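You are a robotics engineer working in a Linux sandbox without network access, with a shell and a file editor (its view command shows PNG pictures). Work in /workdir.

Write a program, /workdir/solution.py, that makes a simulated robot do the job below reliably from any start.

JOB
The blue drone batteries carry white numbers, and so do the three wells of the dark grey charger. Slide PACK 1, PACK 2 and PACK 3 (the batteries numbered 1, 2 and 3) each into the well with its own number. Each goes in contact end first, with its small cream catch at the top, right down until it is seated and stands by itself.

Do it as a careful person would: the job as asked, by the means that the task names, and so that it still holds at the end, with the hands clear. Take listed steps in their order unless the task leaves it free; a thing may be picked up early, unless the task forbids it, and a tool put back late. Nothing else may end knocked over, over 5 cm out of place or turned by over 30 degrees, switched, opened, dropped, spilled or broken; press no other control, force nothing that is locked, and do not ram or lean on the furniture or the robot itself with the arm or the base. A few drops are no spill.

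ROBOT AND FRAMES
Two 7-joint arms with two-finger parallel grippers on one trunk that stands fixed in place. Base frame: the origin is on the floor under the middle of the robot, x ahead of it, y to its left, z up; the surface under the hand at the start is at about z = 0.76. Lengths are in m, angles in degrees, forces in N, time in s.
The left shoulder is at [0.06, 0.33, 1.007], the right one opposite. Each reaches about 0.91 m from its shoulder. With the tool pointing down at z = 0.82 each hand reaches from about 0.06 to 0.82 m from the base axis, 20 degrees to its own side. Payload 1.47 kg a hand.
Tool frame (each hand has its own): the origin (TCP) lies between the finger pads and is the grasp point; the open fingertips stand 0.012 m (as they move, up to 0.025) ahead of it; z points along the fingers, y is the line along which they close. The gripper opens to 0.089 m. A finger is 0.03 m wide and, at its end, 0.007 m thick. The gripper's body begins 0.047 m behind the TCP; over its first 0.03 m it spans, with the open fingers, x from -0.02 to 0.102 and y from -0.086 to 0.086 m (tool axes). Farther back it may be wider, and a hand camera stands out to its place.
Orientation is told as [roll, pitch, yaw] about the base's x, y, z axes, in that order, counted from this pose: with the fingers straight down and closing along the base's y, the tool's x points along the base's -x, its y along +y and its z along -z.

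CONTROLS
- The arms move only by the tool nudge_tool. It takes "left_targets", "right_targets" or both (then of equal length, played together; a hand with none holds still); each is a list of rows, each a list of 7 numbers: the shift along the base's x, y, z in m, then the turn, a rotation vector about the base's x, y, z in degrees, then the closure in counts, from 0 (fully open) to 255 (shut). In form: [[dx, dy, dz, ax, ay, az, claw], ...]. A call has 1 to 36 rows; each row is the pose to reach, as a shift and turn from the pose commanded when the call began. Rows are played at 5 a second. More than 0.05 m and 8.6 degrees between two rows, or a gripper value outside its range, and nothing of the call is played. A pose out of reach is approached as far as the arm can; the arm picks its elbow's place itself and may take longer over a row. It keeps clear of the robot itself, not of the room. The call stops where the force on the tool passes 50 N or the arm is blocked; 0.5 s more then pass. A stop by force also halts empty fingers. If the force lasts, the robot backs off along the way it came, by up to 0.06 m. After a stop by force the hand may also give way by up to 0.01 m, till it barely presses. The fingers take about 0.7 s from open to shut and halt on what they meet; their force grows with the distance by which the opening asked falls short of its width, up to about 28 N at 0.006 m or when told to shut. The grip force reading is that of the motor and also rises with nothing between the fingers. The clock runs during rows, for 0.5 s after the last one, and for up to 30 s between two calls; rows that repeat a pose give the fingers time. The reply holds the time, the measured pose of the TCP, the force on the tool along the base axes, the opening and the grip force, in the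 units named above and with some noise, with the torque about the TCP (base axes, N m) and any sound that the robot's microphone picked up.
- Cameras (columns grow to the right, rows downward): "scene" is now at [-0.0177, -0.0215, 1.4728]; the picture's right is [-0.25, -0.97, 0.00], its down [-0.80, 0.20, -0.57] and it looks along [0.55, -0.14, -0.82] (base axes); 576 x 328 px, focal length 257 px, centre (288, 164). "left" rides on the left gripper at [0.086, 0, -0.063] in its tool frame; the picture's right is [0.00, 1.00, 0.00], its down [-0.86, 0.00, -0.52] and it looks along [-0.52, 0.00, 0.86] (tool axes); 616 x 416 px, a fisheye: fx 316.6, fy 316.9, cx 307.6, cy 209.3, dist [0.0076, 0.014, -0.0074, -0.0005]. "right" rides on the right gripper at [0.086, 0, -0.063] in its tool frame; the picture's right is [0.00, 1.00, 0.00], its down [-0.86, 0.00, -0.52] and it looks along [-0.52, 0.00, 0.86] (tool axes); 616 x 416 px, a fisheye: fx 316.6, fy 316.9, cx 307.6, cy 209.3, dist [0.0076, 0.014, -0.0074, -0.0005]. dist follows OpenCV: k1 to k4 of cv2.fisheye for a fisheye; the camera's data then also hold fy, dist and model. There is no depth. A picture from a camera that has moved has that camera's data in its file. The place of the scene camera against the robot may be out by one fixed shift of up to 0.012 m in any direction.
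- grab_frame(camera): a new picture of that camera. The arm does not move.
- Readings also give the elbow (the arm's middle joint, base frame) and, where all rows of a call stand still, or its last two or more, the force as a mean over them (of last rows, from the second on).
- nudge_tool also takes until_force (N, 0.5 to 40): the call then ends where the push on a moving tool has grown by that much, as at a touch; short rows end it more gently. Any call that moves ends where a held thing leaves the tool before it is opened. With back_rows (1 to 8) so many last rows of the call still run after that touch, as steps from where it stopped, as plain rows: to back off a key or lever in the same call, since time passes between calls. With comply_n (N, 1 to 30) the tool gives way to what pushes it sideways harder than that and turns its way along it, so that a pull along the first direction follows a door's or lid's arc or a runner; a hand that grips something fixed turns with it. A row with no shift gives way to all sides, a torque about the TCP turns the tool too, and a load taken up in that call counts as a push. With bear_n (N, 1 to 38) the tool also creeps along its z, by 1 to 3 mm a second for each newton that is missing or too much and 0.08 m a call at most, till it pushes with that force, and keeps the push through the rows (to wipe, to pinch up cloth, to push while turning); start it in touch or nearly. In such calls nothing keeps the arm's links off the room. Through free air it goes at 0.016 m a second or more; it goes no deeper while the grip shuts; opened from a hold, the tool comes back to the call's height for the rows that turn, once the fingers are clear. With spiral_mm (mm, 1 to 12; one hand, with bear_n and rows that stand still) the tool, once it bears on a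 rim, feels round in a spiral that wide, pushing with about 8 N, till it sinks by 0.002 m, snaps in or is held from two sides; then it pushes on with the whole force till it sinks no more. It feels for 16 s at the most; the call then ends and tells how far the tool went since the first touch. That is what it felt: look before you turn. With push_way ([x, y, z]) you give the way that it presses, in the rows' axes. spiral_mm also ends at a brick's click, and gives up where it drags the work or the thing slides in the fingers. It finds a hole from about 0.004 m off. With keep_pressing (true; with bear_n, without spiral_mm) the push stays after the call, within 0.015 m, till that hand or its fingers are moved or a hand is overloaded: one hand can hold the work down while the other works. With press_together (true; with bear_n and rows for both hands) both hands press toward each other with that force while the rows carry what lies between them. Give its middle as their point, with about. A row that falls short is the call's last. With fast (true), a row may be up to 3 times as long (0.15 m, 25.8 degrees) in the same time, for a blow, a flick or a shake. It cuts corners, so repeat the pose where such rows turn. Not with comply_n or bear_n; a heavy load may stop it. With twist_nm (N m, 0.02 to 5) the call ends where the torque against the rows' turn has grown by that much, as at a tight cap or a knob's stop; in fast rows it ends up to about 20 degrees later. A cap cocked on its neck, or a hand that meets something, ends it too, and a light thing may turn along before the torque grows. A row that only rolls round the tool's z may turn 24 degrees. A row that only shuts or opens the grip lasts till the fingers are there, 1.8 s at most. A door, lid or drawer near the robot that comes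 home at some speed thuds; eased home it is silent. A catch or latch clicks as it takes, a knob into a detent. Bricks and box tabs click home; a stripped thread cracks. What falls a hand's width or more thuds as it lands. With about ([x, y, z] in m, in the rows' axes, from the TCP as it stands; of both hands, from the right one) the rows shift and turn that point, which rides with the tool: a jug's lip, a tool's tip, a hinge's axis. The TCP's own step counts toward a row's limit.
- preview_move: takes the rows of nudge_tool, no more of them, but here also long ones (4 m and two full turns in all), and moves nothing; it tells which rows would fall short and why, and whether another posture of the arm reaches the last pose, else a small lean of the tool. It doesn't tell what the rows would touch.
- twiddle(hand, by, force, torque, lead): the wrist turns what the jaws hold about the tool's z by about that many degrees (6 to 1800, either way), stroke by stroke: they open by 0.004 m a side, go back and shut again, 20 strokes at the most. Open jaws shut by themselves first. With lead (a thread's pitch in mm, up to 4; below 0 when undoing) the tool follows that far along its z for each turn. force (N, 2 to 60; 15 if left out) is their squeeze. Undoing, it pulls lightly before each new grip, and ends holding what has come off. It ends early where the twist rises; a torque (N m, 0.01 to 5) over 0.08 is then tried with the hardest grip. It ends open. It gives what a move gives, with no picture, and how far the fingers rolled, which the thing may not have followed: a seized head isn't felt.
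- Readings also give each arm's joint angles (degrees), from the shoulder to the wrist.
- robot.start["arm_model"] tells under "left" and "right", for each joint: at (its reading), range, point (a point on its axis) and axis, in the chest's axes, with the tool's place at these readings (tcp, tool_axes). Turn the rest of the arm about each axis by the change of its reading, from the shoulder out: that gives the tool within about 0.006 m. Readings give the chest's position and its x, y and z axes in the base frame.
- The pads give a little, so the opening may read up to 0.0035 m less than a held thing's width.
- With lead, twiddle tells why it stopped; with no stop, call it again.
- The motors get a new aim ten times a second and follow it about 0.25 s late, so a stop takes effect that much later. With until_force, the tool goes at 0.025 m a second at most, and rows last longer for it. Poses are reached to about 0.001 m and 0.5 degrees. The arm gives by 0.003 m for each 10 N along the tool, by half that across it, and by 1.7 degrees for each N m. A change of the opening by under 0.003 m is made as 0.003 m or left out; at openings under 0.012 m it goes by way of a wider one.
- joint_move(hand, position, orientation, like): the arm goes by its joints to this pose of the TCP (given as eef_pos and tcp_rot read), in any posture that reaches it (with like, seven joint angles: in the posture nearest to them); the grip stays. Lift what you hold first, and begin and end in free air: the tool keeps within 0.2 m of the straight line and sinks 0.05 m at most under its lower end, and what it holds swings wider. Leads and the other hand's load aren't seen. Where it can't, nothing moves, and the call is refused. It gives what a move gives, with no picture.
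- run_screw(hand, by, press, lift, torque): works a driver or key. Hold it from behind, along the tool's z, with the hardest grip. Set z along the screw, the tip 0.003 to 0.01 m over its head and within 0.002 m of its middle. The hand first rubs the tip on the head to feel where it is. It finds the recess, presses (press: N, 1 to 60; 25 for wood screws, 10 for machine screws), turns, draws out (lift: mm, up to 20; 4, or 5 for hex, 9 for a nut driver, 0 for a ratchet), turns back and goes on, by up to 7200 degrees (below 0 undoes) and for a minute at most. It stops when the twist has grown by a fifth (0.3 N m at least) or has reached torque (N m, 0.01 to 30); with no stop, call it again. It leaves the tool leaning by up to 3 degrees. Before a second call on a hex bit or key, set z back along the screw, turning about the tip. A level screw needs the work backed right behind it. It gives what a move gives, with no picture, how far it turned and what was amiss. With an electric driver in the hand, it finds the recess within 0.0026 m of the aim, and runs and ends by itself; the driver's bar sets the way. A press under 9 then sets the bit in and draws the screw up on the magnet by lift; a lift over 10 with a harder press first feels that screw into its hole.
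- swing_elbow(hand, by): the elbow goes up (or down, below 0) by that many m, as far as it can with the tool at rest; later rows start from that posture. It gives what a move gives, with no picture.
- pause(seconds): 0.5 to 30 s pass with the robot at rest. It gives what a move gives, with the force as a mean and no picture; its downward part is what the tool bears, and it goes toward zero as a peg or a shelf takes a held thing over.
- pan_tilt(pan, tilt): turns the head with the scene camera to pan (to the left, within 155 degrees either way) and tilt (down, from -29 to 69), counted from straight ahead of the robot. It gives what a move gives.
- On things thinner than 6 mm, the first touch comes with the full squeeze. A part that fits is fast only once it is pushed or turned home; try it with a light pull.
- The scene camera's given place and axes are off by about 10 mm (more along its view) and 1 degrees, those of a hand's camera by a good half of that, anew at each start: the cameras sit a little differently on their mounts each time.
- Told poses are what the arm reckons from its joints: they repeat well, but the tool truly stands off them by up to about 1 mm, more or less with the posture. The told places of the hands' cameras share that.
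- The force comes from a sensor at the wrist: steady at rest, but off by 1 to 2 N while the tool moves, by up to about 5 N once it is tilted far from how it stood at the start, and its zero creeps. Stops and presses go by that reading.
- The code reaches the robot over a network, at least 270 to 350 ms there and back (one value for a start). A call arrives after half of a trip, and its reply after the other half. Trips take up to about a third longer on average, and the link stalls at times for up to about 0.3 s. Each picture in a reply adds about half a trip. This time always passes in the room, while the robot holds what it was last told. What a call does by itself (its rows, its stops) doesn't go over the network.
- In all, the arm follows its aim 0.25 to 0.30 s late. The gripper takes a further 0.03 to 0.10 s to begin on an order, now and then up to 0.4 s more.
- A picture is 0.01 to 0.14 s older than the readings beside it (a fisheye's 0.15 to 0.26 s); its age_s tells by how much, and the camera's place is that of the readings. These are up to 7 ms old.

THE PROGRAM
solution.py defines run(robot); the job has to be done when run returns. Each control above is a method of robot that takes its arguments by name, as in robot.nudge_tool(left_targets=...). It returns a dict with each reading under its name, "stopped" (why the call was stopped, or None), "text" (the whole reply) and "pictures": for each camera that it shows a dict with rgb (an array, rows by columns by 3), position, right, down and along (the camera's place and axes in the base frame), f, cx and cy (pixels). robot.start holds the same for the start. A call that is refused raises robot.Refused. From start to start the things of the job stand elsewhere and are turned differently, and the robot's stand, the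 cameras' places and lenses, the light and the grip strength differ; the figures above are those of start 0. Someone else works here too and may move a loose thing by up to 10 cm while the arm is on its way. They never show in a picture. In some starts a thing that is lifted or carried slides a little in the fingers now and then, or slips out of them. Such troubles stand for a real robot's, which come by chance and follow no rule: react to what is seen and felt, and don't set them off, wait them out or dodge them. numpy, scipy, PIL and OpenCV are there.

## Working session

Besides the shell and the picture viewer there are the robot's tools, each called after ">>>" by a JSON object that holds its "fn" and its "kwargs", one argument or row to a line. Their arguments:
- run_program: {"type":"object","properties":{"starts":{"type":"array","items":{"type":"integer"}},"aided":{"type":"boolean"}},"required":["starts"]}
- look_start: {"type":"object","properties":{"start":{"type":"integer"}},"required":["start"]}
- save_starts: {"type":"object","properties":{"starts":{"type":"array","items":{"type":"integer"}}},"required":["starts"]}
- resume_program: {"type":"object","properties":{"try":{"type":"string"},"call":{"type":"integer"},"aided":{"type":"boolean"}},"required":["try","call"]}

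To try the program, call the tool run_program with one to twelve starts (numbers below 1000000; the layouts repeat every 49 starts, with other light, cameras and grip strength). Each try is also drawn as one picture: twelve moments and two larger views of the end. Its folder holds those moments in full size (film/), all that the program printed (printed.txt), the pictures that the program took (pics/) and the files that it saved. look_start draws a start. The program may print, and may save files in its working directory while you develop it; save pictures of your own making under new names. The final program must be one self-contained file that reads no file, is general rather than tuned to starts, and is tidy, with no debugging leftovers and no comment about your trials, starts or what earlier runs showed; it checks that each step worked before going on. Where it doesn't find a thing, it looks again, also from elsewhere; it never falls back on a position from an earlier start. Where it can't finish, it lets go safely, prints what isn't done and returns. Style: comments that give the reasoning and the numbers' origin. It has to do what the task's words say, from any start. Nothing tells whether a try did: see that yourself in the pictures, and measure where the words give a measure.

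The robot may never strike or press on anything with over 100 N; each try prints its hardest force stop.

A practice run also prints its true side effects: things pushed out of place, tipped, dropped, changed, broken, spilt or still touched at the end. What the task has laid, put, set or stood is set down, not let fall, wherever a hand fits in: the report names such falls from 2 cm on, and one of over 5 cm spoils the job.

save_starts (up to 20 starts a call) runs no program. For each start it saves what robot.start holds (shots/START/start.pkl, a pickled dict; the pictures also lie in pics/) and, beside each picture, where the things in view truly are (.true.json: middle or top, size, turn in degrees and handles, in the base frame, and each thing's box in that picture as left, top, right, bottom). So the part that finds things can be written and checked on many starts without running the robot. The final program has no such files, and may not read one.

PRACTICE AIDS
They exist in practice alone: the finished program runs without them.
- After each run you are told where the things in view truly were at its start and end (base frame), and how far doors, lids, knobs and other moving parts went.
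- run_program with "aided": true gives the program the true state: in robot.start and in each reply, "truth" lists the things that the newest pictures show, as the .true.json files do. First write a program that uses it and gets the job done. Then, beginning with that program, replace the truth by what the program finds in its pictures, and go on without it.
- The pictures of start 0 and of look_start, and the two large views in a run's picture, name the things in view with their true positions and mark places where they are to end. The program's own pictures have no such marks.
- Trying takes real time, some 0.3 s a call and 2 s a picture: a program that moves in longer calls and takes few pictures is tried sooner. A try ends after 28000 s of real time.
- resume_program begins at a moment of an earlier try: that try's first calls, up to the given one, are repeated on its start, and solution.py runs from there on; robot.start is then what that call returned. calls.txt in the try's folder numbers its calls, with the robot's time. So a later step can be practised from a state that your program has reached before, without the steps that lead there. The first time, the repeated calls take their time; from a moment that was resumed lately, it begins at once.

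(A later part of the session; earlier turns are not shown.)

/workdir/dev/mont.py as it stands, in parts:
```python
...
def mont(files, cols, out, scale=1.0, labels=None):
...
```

```bash
cd /workdir && cat dev/vis0.py && cat dev/armov.py && cat dev/mont.py && cat dev/ex6.py
```

```text
from kin0 import *
import cv2
TABLE=0.76
def se3(d): return pose(Ro.from_rotvec(d[3:]).as_matrix(),d[:3])
class View:
    def __init__(s,pic,hand,told=None):
        s.hand=hand;s.rgb=np.ascontiguousarray(pic['rgb'])
        U,_,V=np.linalg.svd(np.c_[pic['right'],pic['down'],pic['along']])
        s.told=pose(U@V,pic['position']) if told is None else told;s.T=s.told.copy();s.d=np.zeros(6)
        s.f=np.array([pic['f'],pic.get('fy',pic['f'])]);s.c=np.array([pic['cx'],pic['cy']]);s.k=np.array(pic['dist'])
        s.gray=cv2.cvtColor(s.rgb,cv2.COLOR_RGB2GRAY)
        h,w=s.gray.shape;yy,xx=np.mgrid[:h,:w]
        s.ok=(np.hypot(xx-s.c[0],yy-s.c[1])<335)&~((yy>255)&(abs(xx-s.c[0])>85)&(abs(xx-s.c[0])<150+(yy-255)*0.9))
    def bend(s,t):
        t2=t*t;return t*(1+t2*(s.k[0]+t2*(s.k[1]+t2*(s.k[2]+t2*s.k[3]))))
    def pix(s,C):
        r=np.hypot(C[...,0],C[...,1])+1e-12
        return C[...,:2]*(s.bend(np.minimum(np.arctan2(r,C[...,2]),1.4))/r)[...,None]*s.f+s.c
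    def project(s,P): return s.pix((P-s.T[:3,3])@s.T[:3,:3])
    def bearing(s,uv):
        m=(uv-s.c)/s.f;r=np.linalg.norm(m,axis=-1)+1e-12;t=r.copy()
        for _ in range(4): t=t*r/s.bend(t)
        return np.concatenate([m*(np.sin(t)/r)[...,None],np.cos(t)[...,None]],-1)
    def sample(s,img,P,interp=cv2.INTER_LINEAR):
        return cv2.remap(img,s.project(P).astype(np.float32),None,interp)
def flat(g):
    g=np.log(g.astype(np.float32)+12);g=cv2.GaussianBlur(g,(0,0),0.7)-cv2.GaussianBlur(g,(0,0),5)
    return np.clip(128+50*g/np.sqrt(cv2.GaussianBlur(g*g,(0,0),7)+0.02**2),0,255).astype(np.uint8)
def tracks(views,pairs):
    obs=[];n=0
    for i,js in pairs.items():
        a=views[i];H=a.T[2,3]-TABLE;res=H/330
        g=(np.arange(560)-280)*res;X,Y=np.meshgrid(a.T[0,3]+g,a.T[1,3]+g);P=np.dstack([X,Y,X*0+TABLE])
        def orth(v): return flat(v.sample(v.gray,P,cv2.INTER_CUBIC)),cv2.erode(v.sample(v.ok.astype(np.uint8),P,cv2.INTER_NEAREST),np.ones((15,15),np.uint8))
        A,ma=orth(a)
        p=cv2.goodFeaturesToTrack(A,300,0.03,12,mask=ma,blockSize=7)[:,0]
        w=lambda p:np.c_[a.T[:2,3]+(p-280)*res,np.full(len(p),TABLE)]
        got=np.zeros(len(p),bool)
        for j in js:
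            B,mb=orth(views[j])
            q,s1,e=cv2.calcOpticalFlowPyrLK(A,B,p,None,winSize=(15,15),maxLevel=2)
            r,s2,_=cv2.calcOpticalFlowPyrLK(B,A,q,None,winSize=(15,15),maxLevel=2)
            qi=np.clip(q.round().astype(int),0,559)
            ok=(s1[:,0]>0)&(s2[:,0]>0)&(np.linalg.norm(r-p,axis=1)<0.3)&(mb[qi[:,1],qi[:,0]]>0)&(e[:,0]<16)
            got|=ok;obs.append((j,n+np.flatnonzero(ok),views[j].bearing(views[j].project(w(q[ok])))))
        obs.append((i,n+np.flatnonzero(got),a.bearing(a.project(w(p[got])))));n+=len(p)
    vi=np.concatenate([np.full(len(o[1]),o[0]) for o in obs]);pi=np.unique(np.concatenate([o[1] for o in obs]),return_inverse=True)[1]
    return vi,pi,np.concatenate([o[2] for o in obs])
def bundle(views,vi,pi,b,sv=(0.0007,rad(0.1)),verbose=True):
    nv,npt=len(views),pi.max()+1
    same=np.array([[a.hand==c.hand for c in views] for a in views],float)
    info=np.linalg.inv(np.kron(same,np.diag([0.005**2]*3+[rad(0.6)**2]*3))+np.kron(np.eye(nv),np.diag([sv[0]**2]*3+[sv[1]**2]*3)))
    e1=unit(np.cross(b,[0,1,0.]));B=np.stack([e1,np.cross(b,e1)],1)*317/0.3
    T=np.array([v.T for v in views])[vi];ray=np.einsum('nij,nj->ni',T[:,:3,:3],b)
    P=np.zeros((npt,3));P[pi]=T[:,:3,3]+ray*((TABLE+0.01-T[:,2,3])/ray[:,2])[:,None]
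    for it,scale in enumerate([20,20,10,5,3,2,1.5,1.5,1.5,1.5]):
        T=np.array([v.T for v in views])[vi];R=T[:,:3,:3]
        C=np.einsum('nji,nj->ni',R,P[pi]-T[:,:3,3]);L=np.linalg.norm(C,axis=1)
        J=B/L[:,None,None];r=np.einsum('nij,nj->ni',J,C);e=np.linalg.norm(r,axis=1);J=J-r[:,:,None]*(C/L[:,None]**2)[:,None]
        w=1/np.sqrt(1+(e/scale)**2)
        J=J*w[:,None,None];r=r*w[:,None]
        Jv=np.concatenate([-J,np.cross(J,C[:,None])],2);Jp=J@R.transpose(0,2,1)
        Hp=np.tile(np.eye(3)/0.1**2,(npt,1,1));np.add.at(Hp,pi,Jp.transpose(0,2,1)@Jp)
        gp=np.zeros((npt,3));np.add.at(gp,pi,np.einsum('nij,ni->nj',Jp,r))
        Hv=np.zeros((nv,6,6));np.add.at(Hv,vi,Jv.transpose(0,2,1)@Jv)
        gv=np.zeros((nv,6));np.add.at(gv,vi,np.einsum('nij,ni->nj',Jv,r))
        W=np.zeros((npt,nv,6,3));W[pi,vi]=Jv.transpose(0,2,1)@Jp;W=W.reshape(npt,nv*6,3)
        Hi=np.linalg.inv(Hp);Y=W@Hi
        import scipy.linalg as sl
        S=sl.block_diag(*Hv)+info-np.tensordot(Y,W,([0,2],[0,2]))
        d=np.concatenate([v.d for v in views])
        dv=-np.linalg.solve(S,gv.ravel()+info@d-np.einsum('nij,nj->i',Y,gp))
        if it<2: dv*=0
        P-=np.einsum('nij,nj->ni',Hi,gp+np.einsum('nij,i->nj',W,dv))
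        for v,x in zip(views,dv.reshape(-1,6)): v.d=v.d+x;v.T=v.told@se3(v.d)
    if verbose: print('obs',len(e),'median px',np.median(e)*0.3,'inl',(e<2).mean())
    return P
def toolT(st,h): return pose(Ro.from_euler('xyz',st[h+'_tcp_rot'],degrees=True).as_matrix()@DOWN,st[h+'_eef_pos'])
def stereo(a,b,near,F=300,bs=5):
    e=b.T[:3,3]-a.T[:3,3];B=np.linalg.norm(e);e=e/B
    fw=unit(np.array([0,0,-1.])+e*e[2]);R=np.c_[e,np.cross(fw,e),fw]
    n=int(1.25*F);g=np.arange(-n,n)/F;X,Y=np.meshgrid(g,g);D=np.dstack([X,Y,X*0+1])@R.T
    ims=[];oks=[]
    for v in(a,b):
        uv=v.pix(D@v.T[:3,:3]).astype(np.float32)
        ims.append(cv2.remap(v.rgb,uv,None,cv2.INTER_CUBIC));oks.append(cv2.remap(v.ok.astype(np.uint8),uv,None,cv2.INTER_NEAREST))
    nd=int(np.ceil(F*B/near/16))*16
    def prep(im):
        g=np.log(im.astype(np.float32)+10);g=cv2.GaussianBlur(g,(0,0),0.7)
        return g
    A,Bm=[np.pad(np.clip((prep(i)-2.3)*76,0,255).astype(np.uint8),((0,0),(nd,0),(0,0))) for i in ims]
    sg=cv2.StereoSGBM_create(0,nd,bs,P1=6*bs*bs,P2=60*bs*bs,disp12MaxDiff=1,preFilterCap=15,uniquenessRatio=8,speckleWindowSize=60,speckleRange=1,mode=cv2.STEREO_SGBM_MODE_HH)
    d=sg.compute(A,Bm)[:,nd:].astype(np.float32)/16
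    xs=(np.arange(2*n)[None]-d).astype(np.float32);ys=(np.arange(2*n)[:,None]+0*d).astype(np.float32)
    ok=(d>2)&(oks[0]>0)&(cv2.remap(oks[1],xs,ys,cv2.INTER_NEAREST)>0)
    Z=np.where(ok,F*B/np.maximum(d,1),np.nan)
    return ims[0],a.T[:3,3]+D*Z[...,None]
def hcol(z,lo,hi):
    c=cv2.applyColorMap(np.clip(np.nan_to_num((z-lo)/(hi-lo))*255,0,255).astype(np.uint8),cv2.COLORMAP_TURBO);c[np.isnan(z)]=0;return c
import sys; sys.path.insert(0,'/workdir/dev')
from vis0 import *
from mont import *
def frames(k,q):
    a=np.asarray(q)*k.sg
    R3=rot(2,a[0])@rot(1,a[1])@rot(2,a[2]);R4=R3@rot(1,a[3]);R5=R4@rot(2,a[4]);R6=R5@rot(1,a[5])
    E=k.S+R3@UP;W=E+R4@FORE
    return {2:pose(rot(2,a[0])@rot(1,a[1]),k.S),3:pose(R3,E),4:pose(R4,E),5:pose(R5,W),6:pose(R6,W),7:k.fk(q)[0]}
SP=[(2,(0,0,0),.075),(3,(-.0525,0,-.2),.06),(3,(-.0525,0,-.11),.06),(3,(0,0,0),.06),(4,(-.0775,0,.09),.05),(4,(-.0775,0,.16),.045),(4,(-.0775,0,.22),.045),(5,(0,0,0),.05),(6,(-.076,0,0),.05),(6,(-.076,0,.06),.045)]
if __name__=='__main__':
  out=[]
  for s in [2,4,6,8,10,28]:
    d=pickle.load(open(f'shots/{s}/start.pkl','rb'));p=d['pictures']['scene'];im=cv2.resize(p['rgb'][...,::-1],None,fx=1.6,fy=1.6,interpolation=cv2.INTER_CUBIC)
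    R=np.c_[p['right'],p['down'],p['along']]
    def pr(P):
        C=(P-p['position'])@R;return tuple(((C[:2]/C[2]*p['f']+[p['cx'],p['cy']])*1.6).astype(int)),C[2]
    for h in('left','right'):
        F=frames(Kin(h),rad(d[h+'_joint angles']))
        for l,c,r in SP:
            P=F[l][:3,:3]@c+F[l][:3,3];uv,z=pr(P)
            if z>0.1: cv2.circle(im,uv,int(r/z*p['f']*1.6),(0,0,255),1)
        for l in (3,5):
            P=F[l][:3,3];y=F[l][:3,1]
            if pr(P)[1]>0.1:
                cv2.line(im,pr(P)[0],pr(P+0.1*y)[0],(0,200,0),2);cv2.line(im,pr(P)[0],pr(P-0.1*y)[0],(255,0,0),2)
    out.append(im)
  mont(out,2,'v/a.png')
  np.set_printoptions(precision=3,suppress=True)
  F=frames(Kin('left'),rad([153,-40.4,-120.3,110,-95,42,90]));print(F[3][:3,3],F[5][:3,3],F[5][:3,1],F[7][:3,3])
import sys, cv2, numpy as np
def mont(files, cols, out, scale=1.0, labels=None):
    ims=[cv2.imread(f) if isinstance(f,str) else f for f in files]
    ims=[cv2.resize(i,None,fx=scale,fy=scale,interpolation=cv2.INTER_CUBIC if scale>1 else cv2.INTER_AREA) for i in ims]
    h=max(i.shape[0] for i in ims); w=max(i.shape[1] for i in ims)
    rows=(len(ims)+cols-1)//cols
    M=np.zeros((rows*h,cols*w,3),np.uint8)
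    for k,i in enumerate(ims):
        M[(k//cols)*h:(k//cols)*h+i.shape[0],(k%cols)*w:(k%cols)*w+i.shape[1]]=i
        if labels: cv2.putText(M,str(labels[k]),((k%cols)*w+3,(k//cols)*h+14),0,0.45,(0,255,255),1)
    cv2.imwrite(out,M)
if __name__=='__main__':
    import os
    mont(sys.argv[4:],int(sys.argv[2]),sys.argv[1],float(sys.argv[3]),[f[-28:] for f in sys.argv[4:]])
def grasp(a,flip,u,w):
    z=np.array([-np.cos(rad(a)),0,-np.sin(rad(a))]);y=np.array([0,flip,0.])
    return pose(np.c_[np.cross(y,z),y,z],[u,0,w])
def back(T,d): return T@pose(np.eye(3),[0,0,-d])
def up(T,d): return pose(np.eye(3),[0,0,d])@T
def claw(w): return int(round(np.interp(w,[0,0.0188,0.037,0.0508,0.068,0.0888],[255,200,150,110,60,0])))
inv=np.linalg.inv

def run(robot):
    b=Bot(robot)
    def cam(c,tilt,az=0):
        al=np.array([np.cos(rad(az))*np.sin(rad(tilt)),np.sin(rad(az))*np.sin(rad(tilt)),-np.cos(rad(tilt))])
        r=unit(np.cross(al,[np.cos(rad(az)),np.sin(rad(az)),0]));return pose(np.c_[r,np.cross(al,r),al],c)@inv(CAM)
    def shots(h,T,ds,tag):
        b.go(h,T);b.grab(h,tag)
        for d in ds: b.line(h,pose(np.eye(3),d)@T,step=0.045);b.grab(h,tag)
    for h,sd in(('left',1),('right',-1)):
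        b.line(h,pose(b.T(h)[:3,:3],np.r_[b.T(h)[:2,3],1.09]))
        for c,t in [((0.62,0.12),10),((0.34,0.12),0),((0.34,0.55),0),((0.62,0.55),10)]:
            shots(h,cam([c[0],c[1]*sd,1.26],t),[[0.04,0.04*sd,0]],'survey')
    shots('right',cam([0.44,-0.46,0.95],10),[[0.0,-0.025,0],[0.025,0,0]],'close')
    shots('right',cam([0.34,-0.46,0.93],40),[[0.0,-0.025,0],[0.02,0,0.015]],'close')
    b.go('right',cam([0.4,-0.4,1.2],10))
    b.go('left',cam([0.62,0.1,1.26],10))
    shots('left',cam([0.68,0.085,0.97],10),[[0.0,-0.025,0],[0.025,0,0]],'close')
    b.save()
```

```bash
cd /workdir && ls runs/010_start16 runs/010_start16/film shots/0 shots/0/pics && cat shots/0/pics/000_scene.true.json | head -c 3000; python3 dev/mont.py v/a.png 3 1.0 $(for s in 0 1 2 5 10 16 39 44 47; do echo shots/$s/pics/000_scene.png; done)
```

```text
runs/010_start16:
calls.txt
film
film.png
log.pkl
pics
printed.txt
solution.py

runs/010_start16/film:
00_0s.png
01_6s.png
02_15s.png
03_20s.png
04_28s.png
05_35s.png
06_47s.png
07_54s.png
08_59s.png
09_66s.png
10_72s.png
11_76s.png

shots/0:
pics
start.pkl

shots/0/pics:
000_left.json
000_left.png
000_left.true.json
000_right.json
000_right.png
000_right.true.json
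000_scene.json
000_scene.png
000_scene.true.json
{"time_s": 0.0, "things": [{"name": "drone battery", "centre": [0.696, 0.089, 0.769], "size": [0.074, 0.035, 0.019], "yaw": 135.0, "tilt": 0, "foot_top_z": [0.76, 0.779], "box": [201, 111, 222, 130]}, {"name": "right charger well", "top": [0.54, 0.122, 0.77], "size": [0.038, 0.021], "yaw": 90.0}, {"name": "drone battery", "centre": [0.424, -0.456, 0.769], "size": [0.074, 0.035, 0.019], "yaw": 178.0, "tilt": 0, "foot_top_z": [0.76, 0.779], "box": [372, 137, 391, 158]}, {"name": "middle charger well", "top": [0.54, 0.07, 0.77], "size": [0.038, 0.021], "yaw": 90.0}, {"name": "drone battery", "centre": [0.646, -0.264, 0.769], "size": [0.074, 0.035, 0.019], "yaw": 2.0, "tilt": 0, "foot_top_z": [0.76, 0.779], "box": [301, 103, 316, 122]}, {"name": "left charger well", "top": [0.54, 0.018, 0.77], "size": [0.038, 0.021], "yaw": 90.0}, {"name": "spray bottle trigger", "centre": [0.446, 0.184, 0.985], "handles": [[0.447, 0.177, 0.98]], "moves": "turns", "axis": [0.98, 0.17, 0.0], "pivot": [0.446, 0.188, 1.008], "now": -0.0, "shut_open": [0.0, 20.0], "box": [153, 133, 165, 146]}, {"name": "spray bottle", "centre": [0.44, 0.22, 0.895], "size": [0.111, 0.058, 0.27], "yaw": 100.0, "tilt": 0, "foot_top_z": [0.76, 1.03], "box": [119, 122, 193, 199]}, {"name": "battery charger plug", "centre": [0.427, 0.06, 0.818], "size": [0.036, 0.04, 0.043], "yaw": 90.0, "tilt": 90, "foot_top_z": [0.798, 0.838]}, {"name": "battery charger cord", "centre": [0.471, 0.106, 0.766], "corners": [[0.432, 0.064, 0.768], [0.443, 0.059, 0.763], [0.53, 0.156, 0.768], [0.53, 0.156, 0.768]], "top_z": 0.788}, {"name": "pencil", "centre": [0.477, 0.314, 0.849], "size": [0.172, 0.008, 0.008], "yaw": 151.0, "tilt": 83, "foot_top_z": [0.763, 0.935], "box": [116, 147, 143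, 187]}, {"name": "battery charger", "centre": [0.568, 0.07, 0.779], "size": [0.17, 0.107, 0.038], "yaw": 90.0, "tilt": 0, "foot_top_z": [0.76, 0.798], "box": [193, 128, 248, 164]}, {"name": "STORE button", "centre": [0.597, 0.13, 0.784], "handles": [[0.597, 0.13, 0.785]], "moves": "slides", "axis": [0.0, 0.0, -1.0], "now": -0.0, "shut_open": [0.0, 0.002]}, {"name": "CHARGE button", "centre": [0.597, 0.092, 0.784], "handles": [[0.597, 0.092, 0.785]], "moves": "slides", "axis": [0.0, 0.0, -1.0], "now": -0.0, "shut_open": [0.0, 0.002]}, {"name": "pen", "centre": [0.425, 0.316, 0.835], "size": [0.142, 0.012, 0.01], "yaw": 28.0, "tilt": 91, "foot_top_z": [0.763, 0.906], "box": [118, 176, 142, 197]}, {"name": "marker pen", "centre": [0.447, 0.313, 0.831], "size": [0.135, 0.02, 0.018], "yaw": -163.0, "tilt": 90, "foot_top_z": [0.764, 0.899], "box": [117, 166, 147, 195]}]}
```

View /workdir/v/a.png

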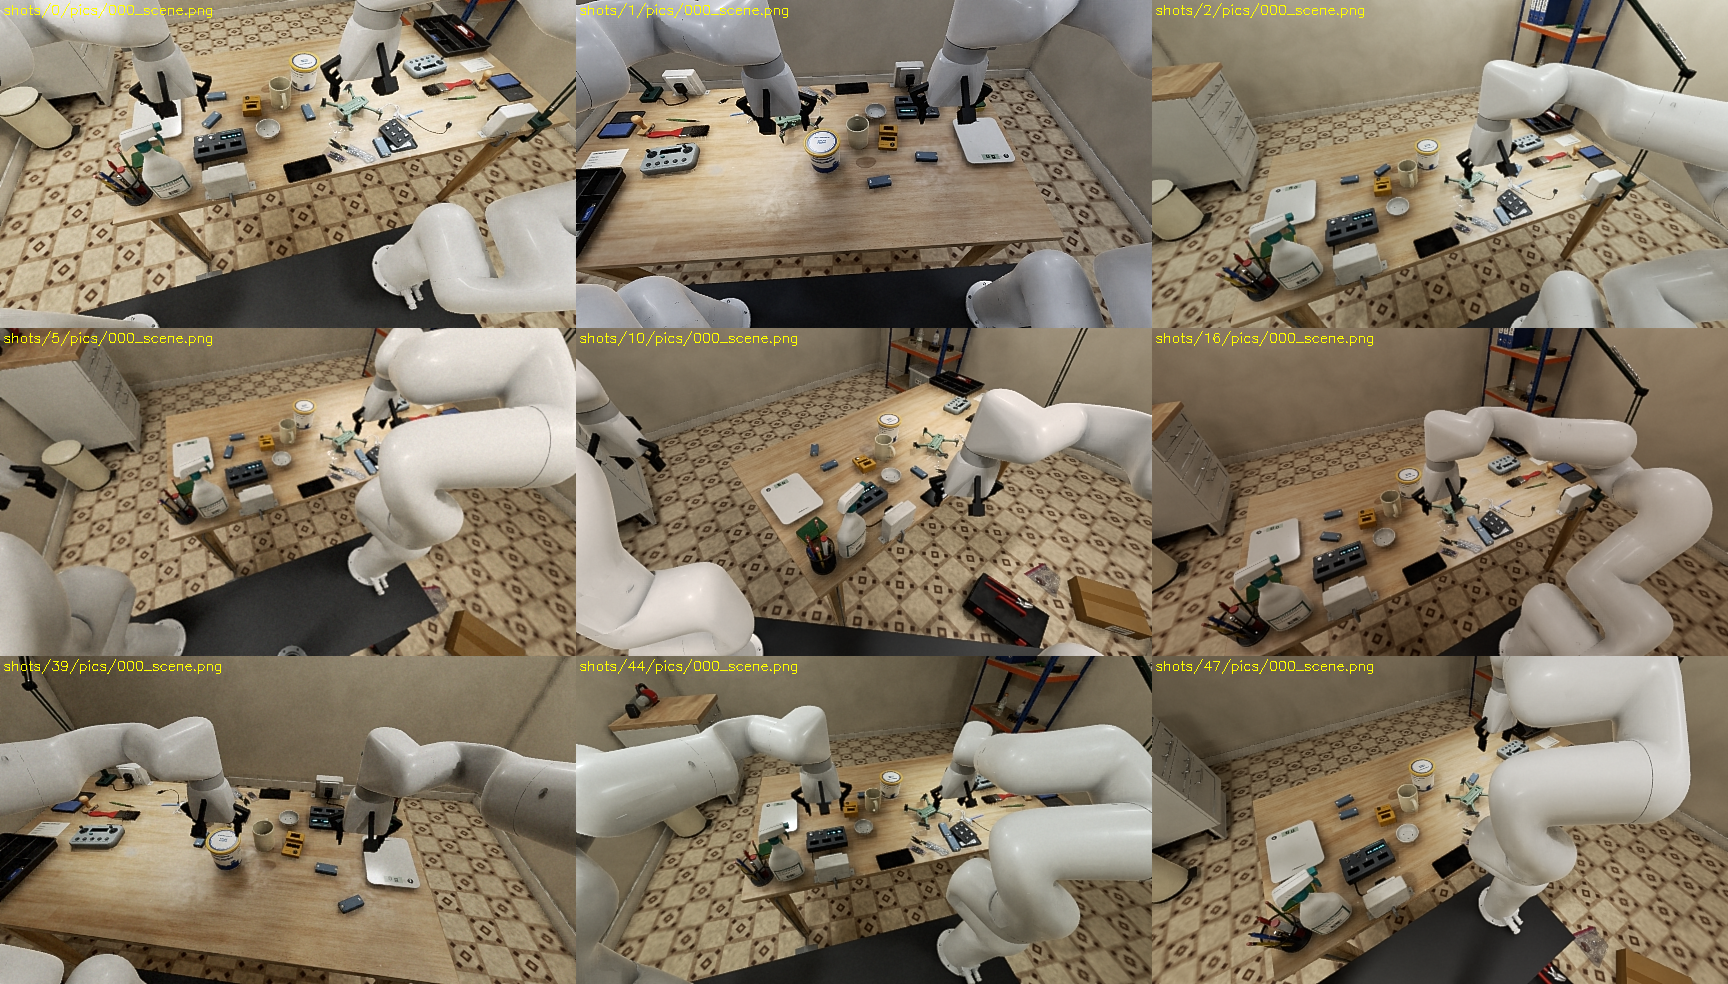

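```bash
cd /workdir && ls runs/005_start0/pics runs/007_start0/pics runs/008_start0/pics runs/009_start0/pics | grep -v json | tr '\n' ' '; python3 - <<'E'
import pickle,sys,cv2
sys.path.insert(0,'dev')
from mont import *
L=pickle.load(open('runs/010_start16/log.pkl','rb'))
mont([L[i]['pic']['rgb'][...,::-1] for i in (0,2,8,10,12,14,16,19,22)],3,'v/a.png',1.0,[0,2,8,10,12,14,16,19,22])
L=pickle.load(open('runs/008_start0/log.pkl','rb'))
print([(i,l['cam'],l['tag']) for i,l in enumerate(L)])
mont([l['pic']['rgb'][...,::-1] for l in L[:12]],3,'v/b.png',1.0,list(range(12)))
E
```

```text
runs/005_start0/pics: 000_left.png 000_right.png 000_scene.png 004_left.png 006_left.png 009_left.png 011_left.png 014_left.png 017_left.png 020_right.png 024_right.png 028_scene.png 030_scene.png 032_scene.png 034_scene.png  runs/007_start0/pics: 000_left.png 000_right.png 000_scene.png 005_right.png 007_right.png 009_right.png 012_right.png 014_right.png 016_right.png 022_left.png 024_left.png 027_left.png 029_left.png 031_left.png 033_left.png  runs/008_start0/pics: 034_left.png 038_right.png 040_right.png 042_right.png 043_scene.png 048_right.png 049_left.png 053_right.png 055_right.png 057_right.png 060_right.png 062_right.png  runs/009_start0/pics: 068_right.png 092_left.png 095_left.png 098_left.png 100_left.png 101_scene.png [(0, 'left', 'ho'), (1, 'right', 'ho'), (2, 'right', 'ho'), (3, 'right', 'ho'), (4, 'scene', 'ho'), (5, 'right', 'held2'), (6, 'left', 'held2'), (7, 'right', 'ins'), (8, 'right', 'ins'), (9, 'right', 'ins'), (10, 'right', 'ins'), (11, 'right', 'ins')]
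```

View /workdir/v/a.png

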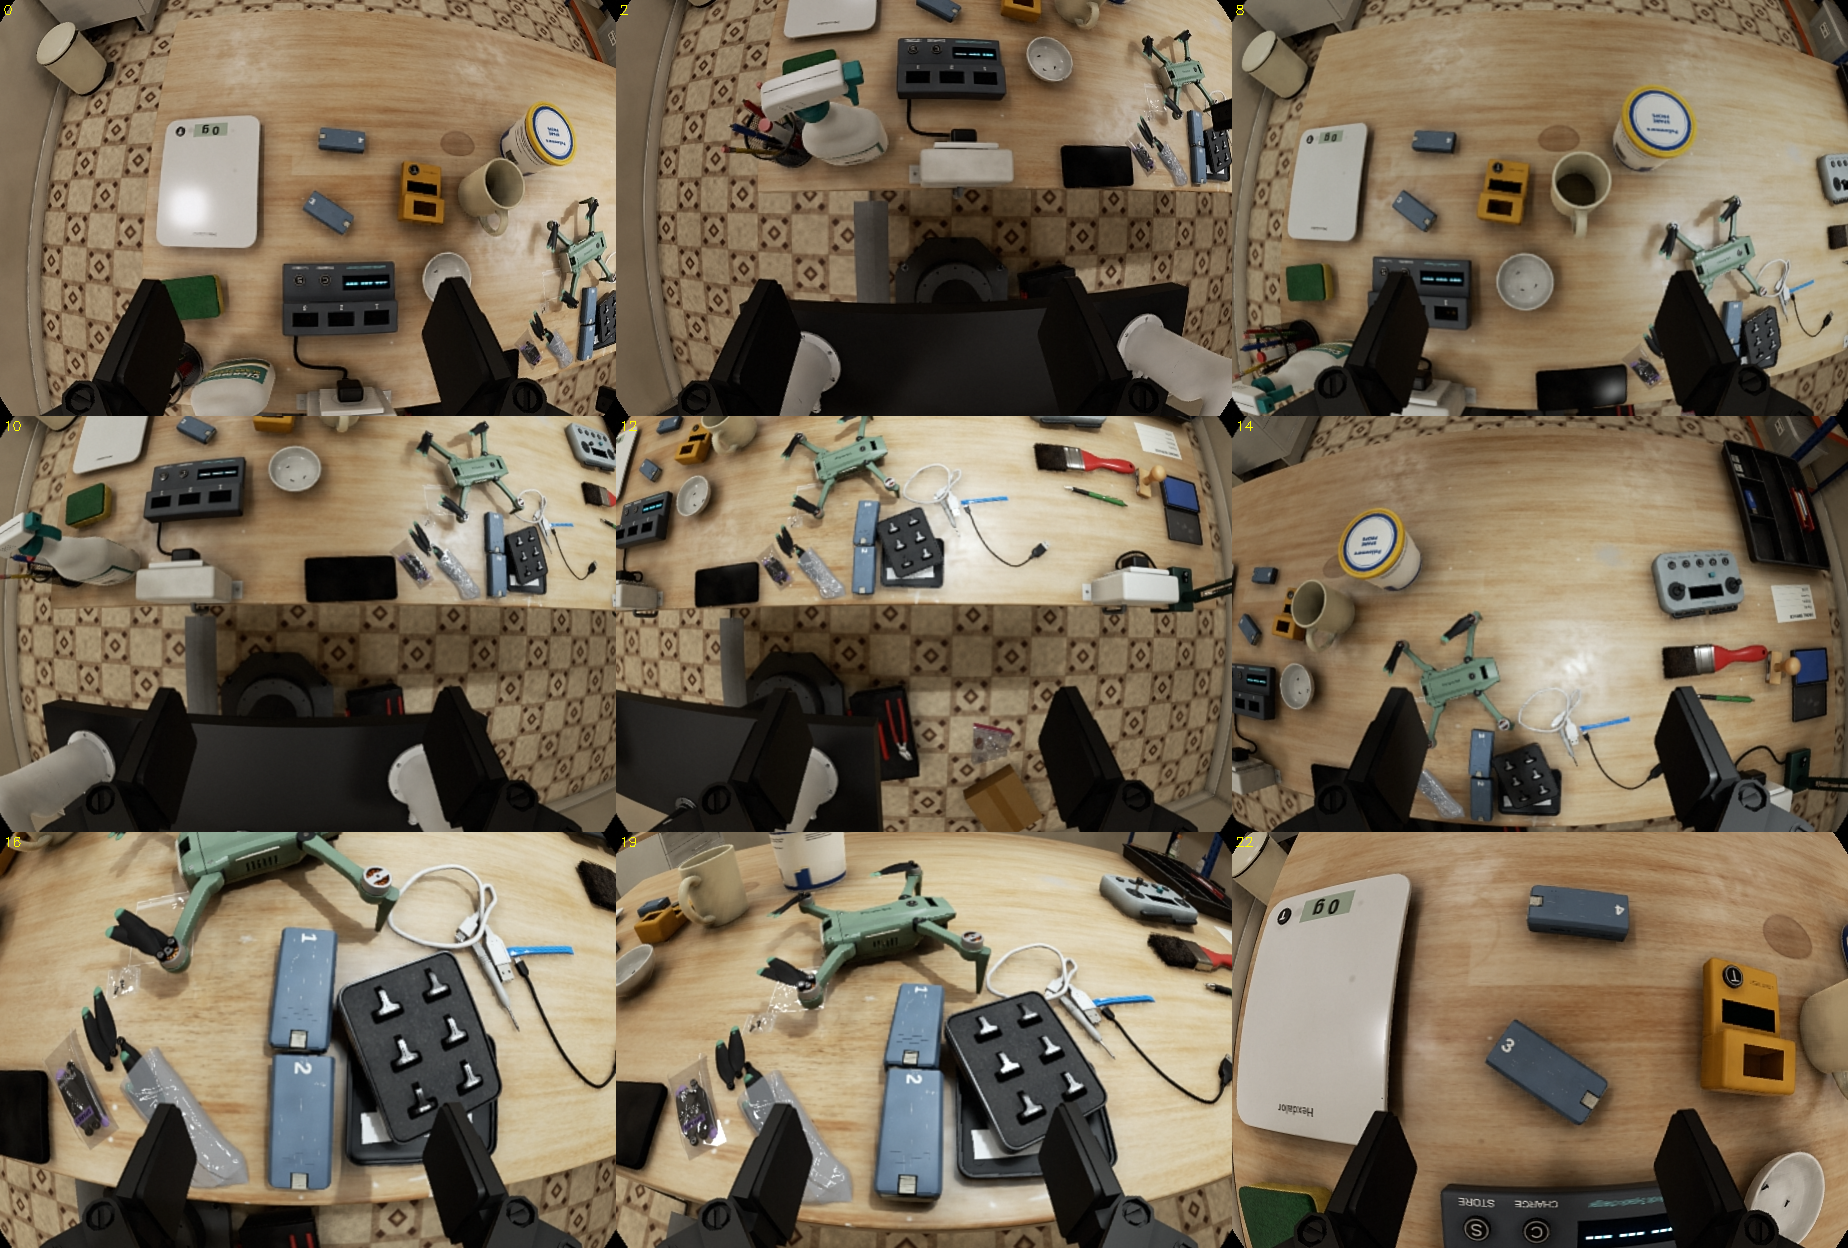

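View /workdir/v/b.png

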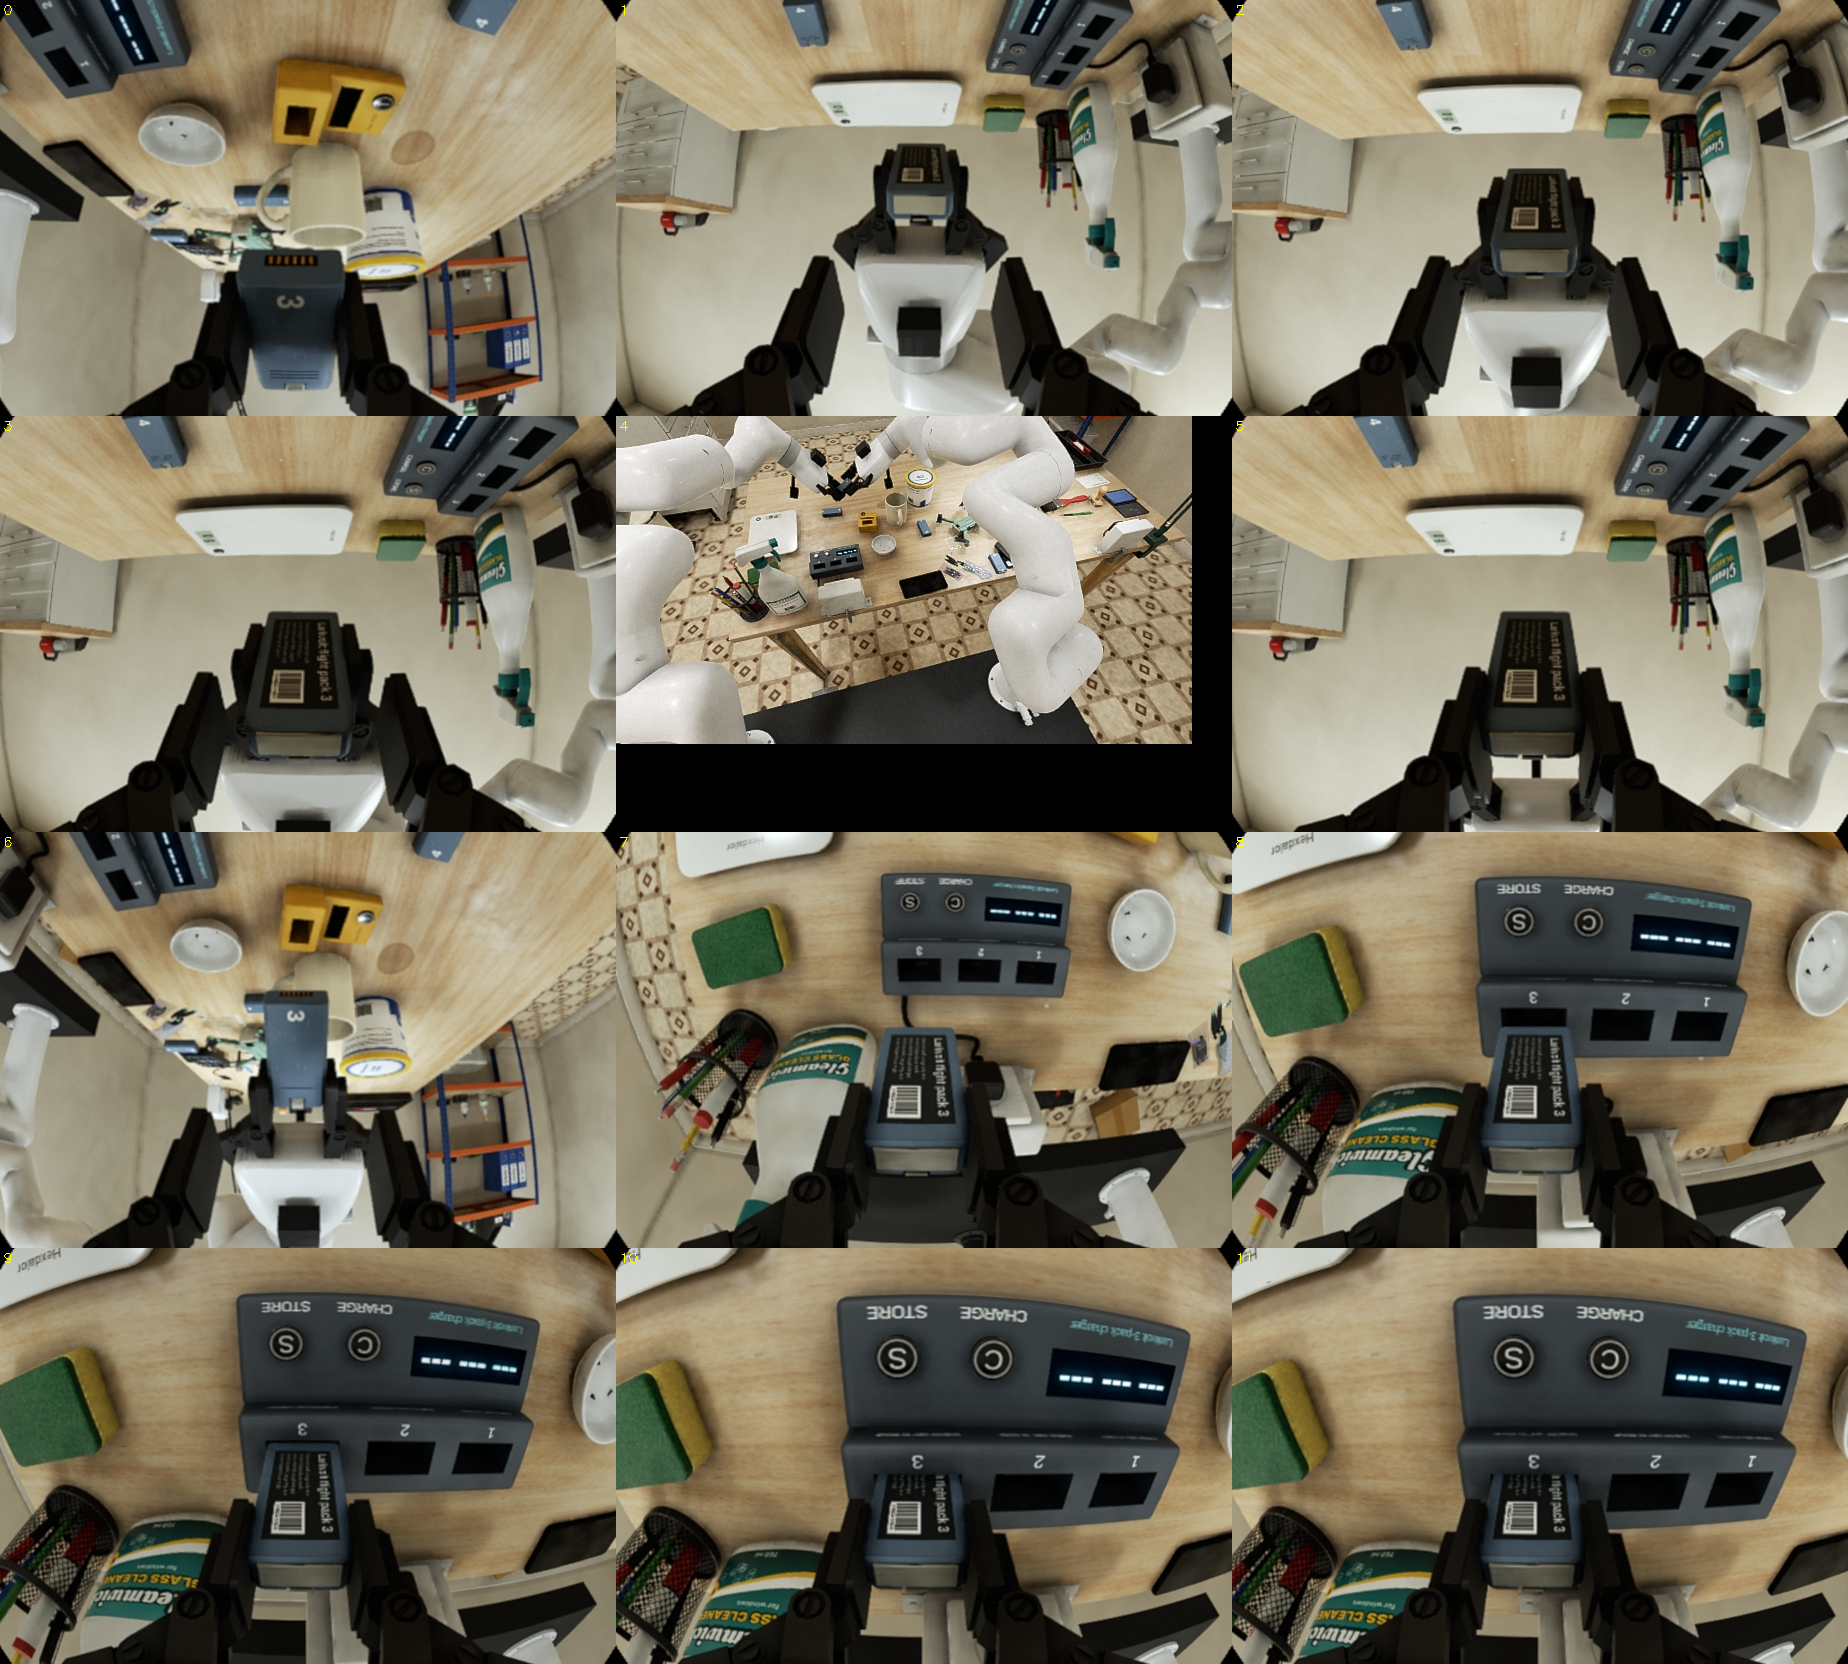

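```bash
cd /workdir && python3 - <<'E'
import pickle,sys,cv2,json,glob,numpy as np
sys.path.insert(0,'dev')
from mont import *
L=pickle.load(open('runs/008_start0/log.pkl','rb'))
M=pickle.load(open('runs/010_start16/log.pkl','rb'))
def crop(l,x,y): 
    im=l['pic']['rgb'][...,::-1][y:y+200,x:x+200].astype(np.float32)/255
    return (255*im**0.7).astype(np.uint8)
mont([crop(L[0],195,216),crop(L[5],205,170),crop(L[7],200,170),crop(L[9],200,160),crop(M[16],200,80),crop(M[22],215,150)],3,'v/a.png',3.0)
ch=set()
for s in range(49):
    d=pickle.load(open(f'shots/{s}/start.pkl','rb'));ch.add((tuple(d['chest position']),d['left_width'],d['right_width']))
print(ch)
for t in L[0]['truth'] or []:
    if 'batt' in t['name'] or 'catch' in t['name']: print(t)
print(L[0]['pic'].keys(),L[0]['pic']['right'],L[0]['pic']['position'],L[0]['pic'].get('age_s'))
E
```

```text
{((-0.0001, -0.0001, 1.0071), 0.089, 0.089), ((-0.0, -0.0, 1.007), 0.0888, 0.0888), ((-0.0, 0.0002, 1.0069), 0.0888, 0.0888), ((0.0, 0.0, 1.007), 0.0887, 0.0887), ((0.0, 0.0, 1.0071), 0.0888, 0.0888), ((-0.0001, -0.0, 1.0071), 0.0888, 0.0888), ((-0.0001, 0.0, 1.0071), 0.0887, 0.0887), ((-0.0001, 0.0, 1.0072), 0.0889, 0.0889), ((0.0, 0.0, 1.0071), 0.0887, 0.0887), ((-0.0001, 0.0001, 1.0069), 0.0888, 0.0888), ((0.0001, -0.0, 1.0069), 0.089, 0.089), ((0.0002, -0.0001, 1.007), 0.0888, 0.0888), ((-0.0, -0.0002, 1.0069), 0.0887, 0.0887), ((-0.0, 0.0, 1.0071), 0.0889, 0.0889), ((-0.0001, -0.0001, 1.0073), 0.0887, 0.0887), ((0.0001, -0.0, 1.0071), 0.0889, 0.0889), ((0.0001, 0.0001, 1.007), 0.0887, 0.0887), ((-0.0001, -0.0, 1.007), 0.0888, 0.0888), ((0.0001, 0.0, 1.0071), 0.0887, 0.0887), ((0.0001, -0.0001, 1.0071), 0.0888, 0.0888), ((-0.0001, 0.0, 1.007), 0.0889, 0.0889), ((-0.0002, 0.0001, 1.007), 0.0888, 0.0888), ((0.0001, -0.0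, 1.0071), 0.0888, 0.0888), ((0.0002, 0.0, 1.007), 0.0887, 0.0887), ((0.0001, 0.0002, 1.007), 0.0889, 0.0889), ((0.0001, 0.0, 1.007), 0.0888, 0.0888), ((0.0001, -0.0001, 1.007), 0.0889, 0.0889), ((0.0001, -0.0001, 1.007), 0.0887, 0.0887), ((0.0001, -0.0, 1.007), 0.0889, 0.0889), ((-0.0002, -0.0, 1.0072), 0.0888, 0.0888), ((0.0001, -0.0002, 1.0071), 0.0888, 0.0888), ((-0.0, -0.0001, 1.007), 0.0888, 0.0888), ((0.0002, -0.0001, 1.0071), 0.0888, 0.0888), ((0.0, -0.0001, 1.0071), 0.0888, 0.0888), ((-0.0, 0.0, 1.0069), 0.0888, 0.0888), ((-0.0001, -0.0001, 1.007), 0.0889, 0.0889), ((-0.0002, -0.0001, 1.0071), 0.0887, 0.0887), ((0.0, 0.0001, 1.0071), 0.0887, 0.0887), ((0.0002, -0.0001, 1.0071), 0.0889, 0.0889), ((0.0001, 0.0, 1.0069), 0.0888, 0.0888), ((-0.0001, 0.0002, 1.007), 0.0888, 0.0888), ((-0.0, -0.0, 1.007), 0.0889, 0.0889), ((-0.0003, -0.0001, 1.0069), 0.0888, 0.0888)}
{'name': 'drone battery', 'centre': [0.7, 0.0, 0.949], 'size': [0.074, 0.035, 0.019], 'yaw': -90.0, 'tilt': 37, 'foot_top_z': [0.919, 0.979]}
{'name': 'drone battery', 'centre': [0.424, -0.456, 0.769], 'size': [0.074, 0.035, 0.019], 'yaw': 178.0, 'tilt': 0, 'foot_top_z': [0.76, 0.779]}
{'name': 'drone battery', 'centre': [0.646, -0.264, 0.769], 'size': [0.074, 0.035, 0.019], 'yaw': 2.0, 'tilt': 0, 'foot_top_z': [0.76, 0.779]}
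{'name': 'battery catch', 'centre': [0.7, -0.02, 0.975], 'handles': [[0.7, -0.02, 0.976]], 'moves': 'slides', 'axis': [0.0, -0.6, -0.8], 'now': -0.0, 'shut_open': [0.0, 0.002]}
{'name': 'battery tester', 'centre': [0.73, -0.066, 0.779], 'size': [0.068, 0.1, 0.038], 'yaw': 82.0, 'tilt': 0, 'foot_top_z': [0.76, 0.798]}
{'name': 'drone battery', 'centre': [0.82, 0.06, 0.769], 'size': [0.074, 0.035, 0.019], 'yaw': 84.0, 'tilt': 0, 'foot_top_z': [0.76, 0.779]}
{'name': 'battery catch', 'centre': [0.823, 0.092, 0.778], 'handles': [[0.823, 0.093, 0.779]], 'moves': 'slides', 'axis': [0.0, 0.0, -1.0], 'now': -0.0, 'shut_open': [0.0, 0.002]}
{'name': 'battery charger', 'centre': [0.568, 0.07, 0.779], 'size': [0.17, 0.107, 0.038], 'yaw': 90.0, 'tilt': 0, 'foot_top_z': [0.76, 0.798]}
dict_keys(['position', 'right', 'down', 'along', 'f', 'cx', 'cy', 'fy', 'dist', 'model', 'age_s', 'rgb']) [1.     0.0032 0.0038] [0.6996 0.1257 0.9555] 0.22
```

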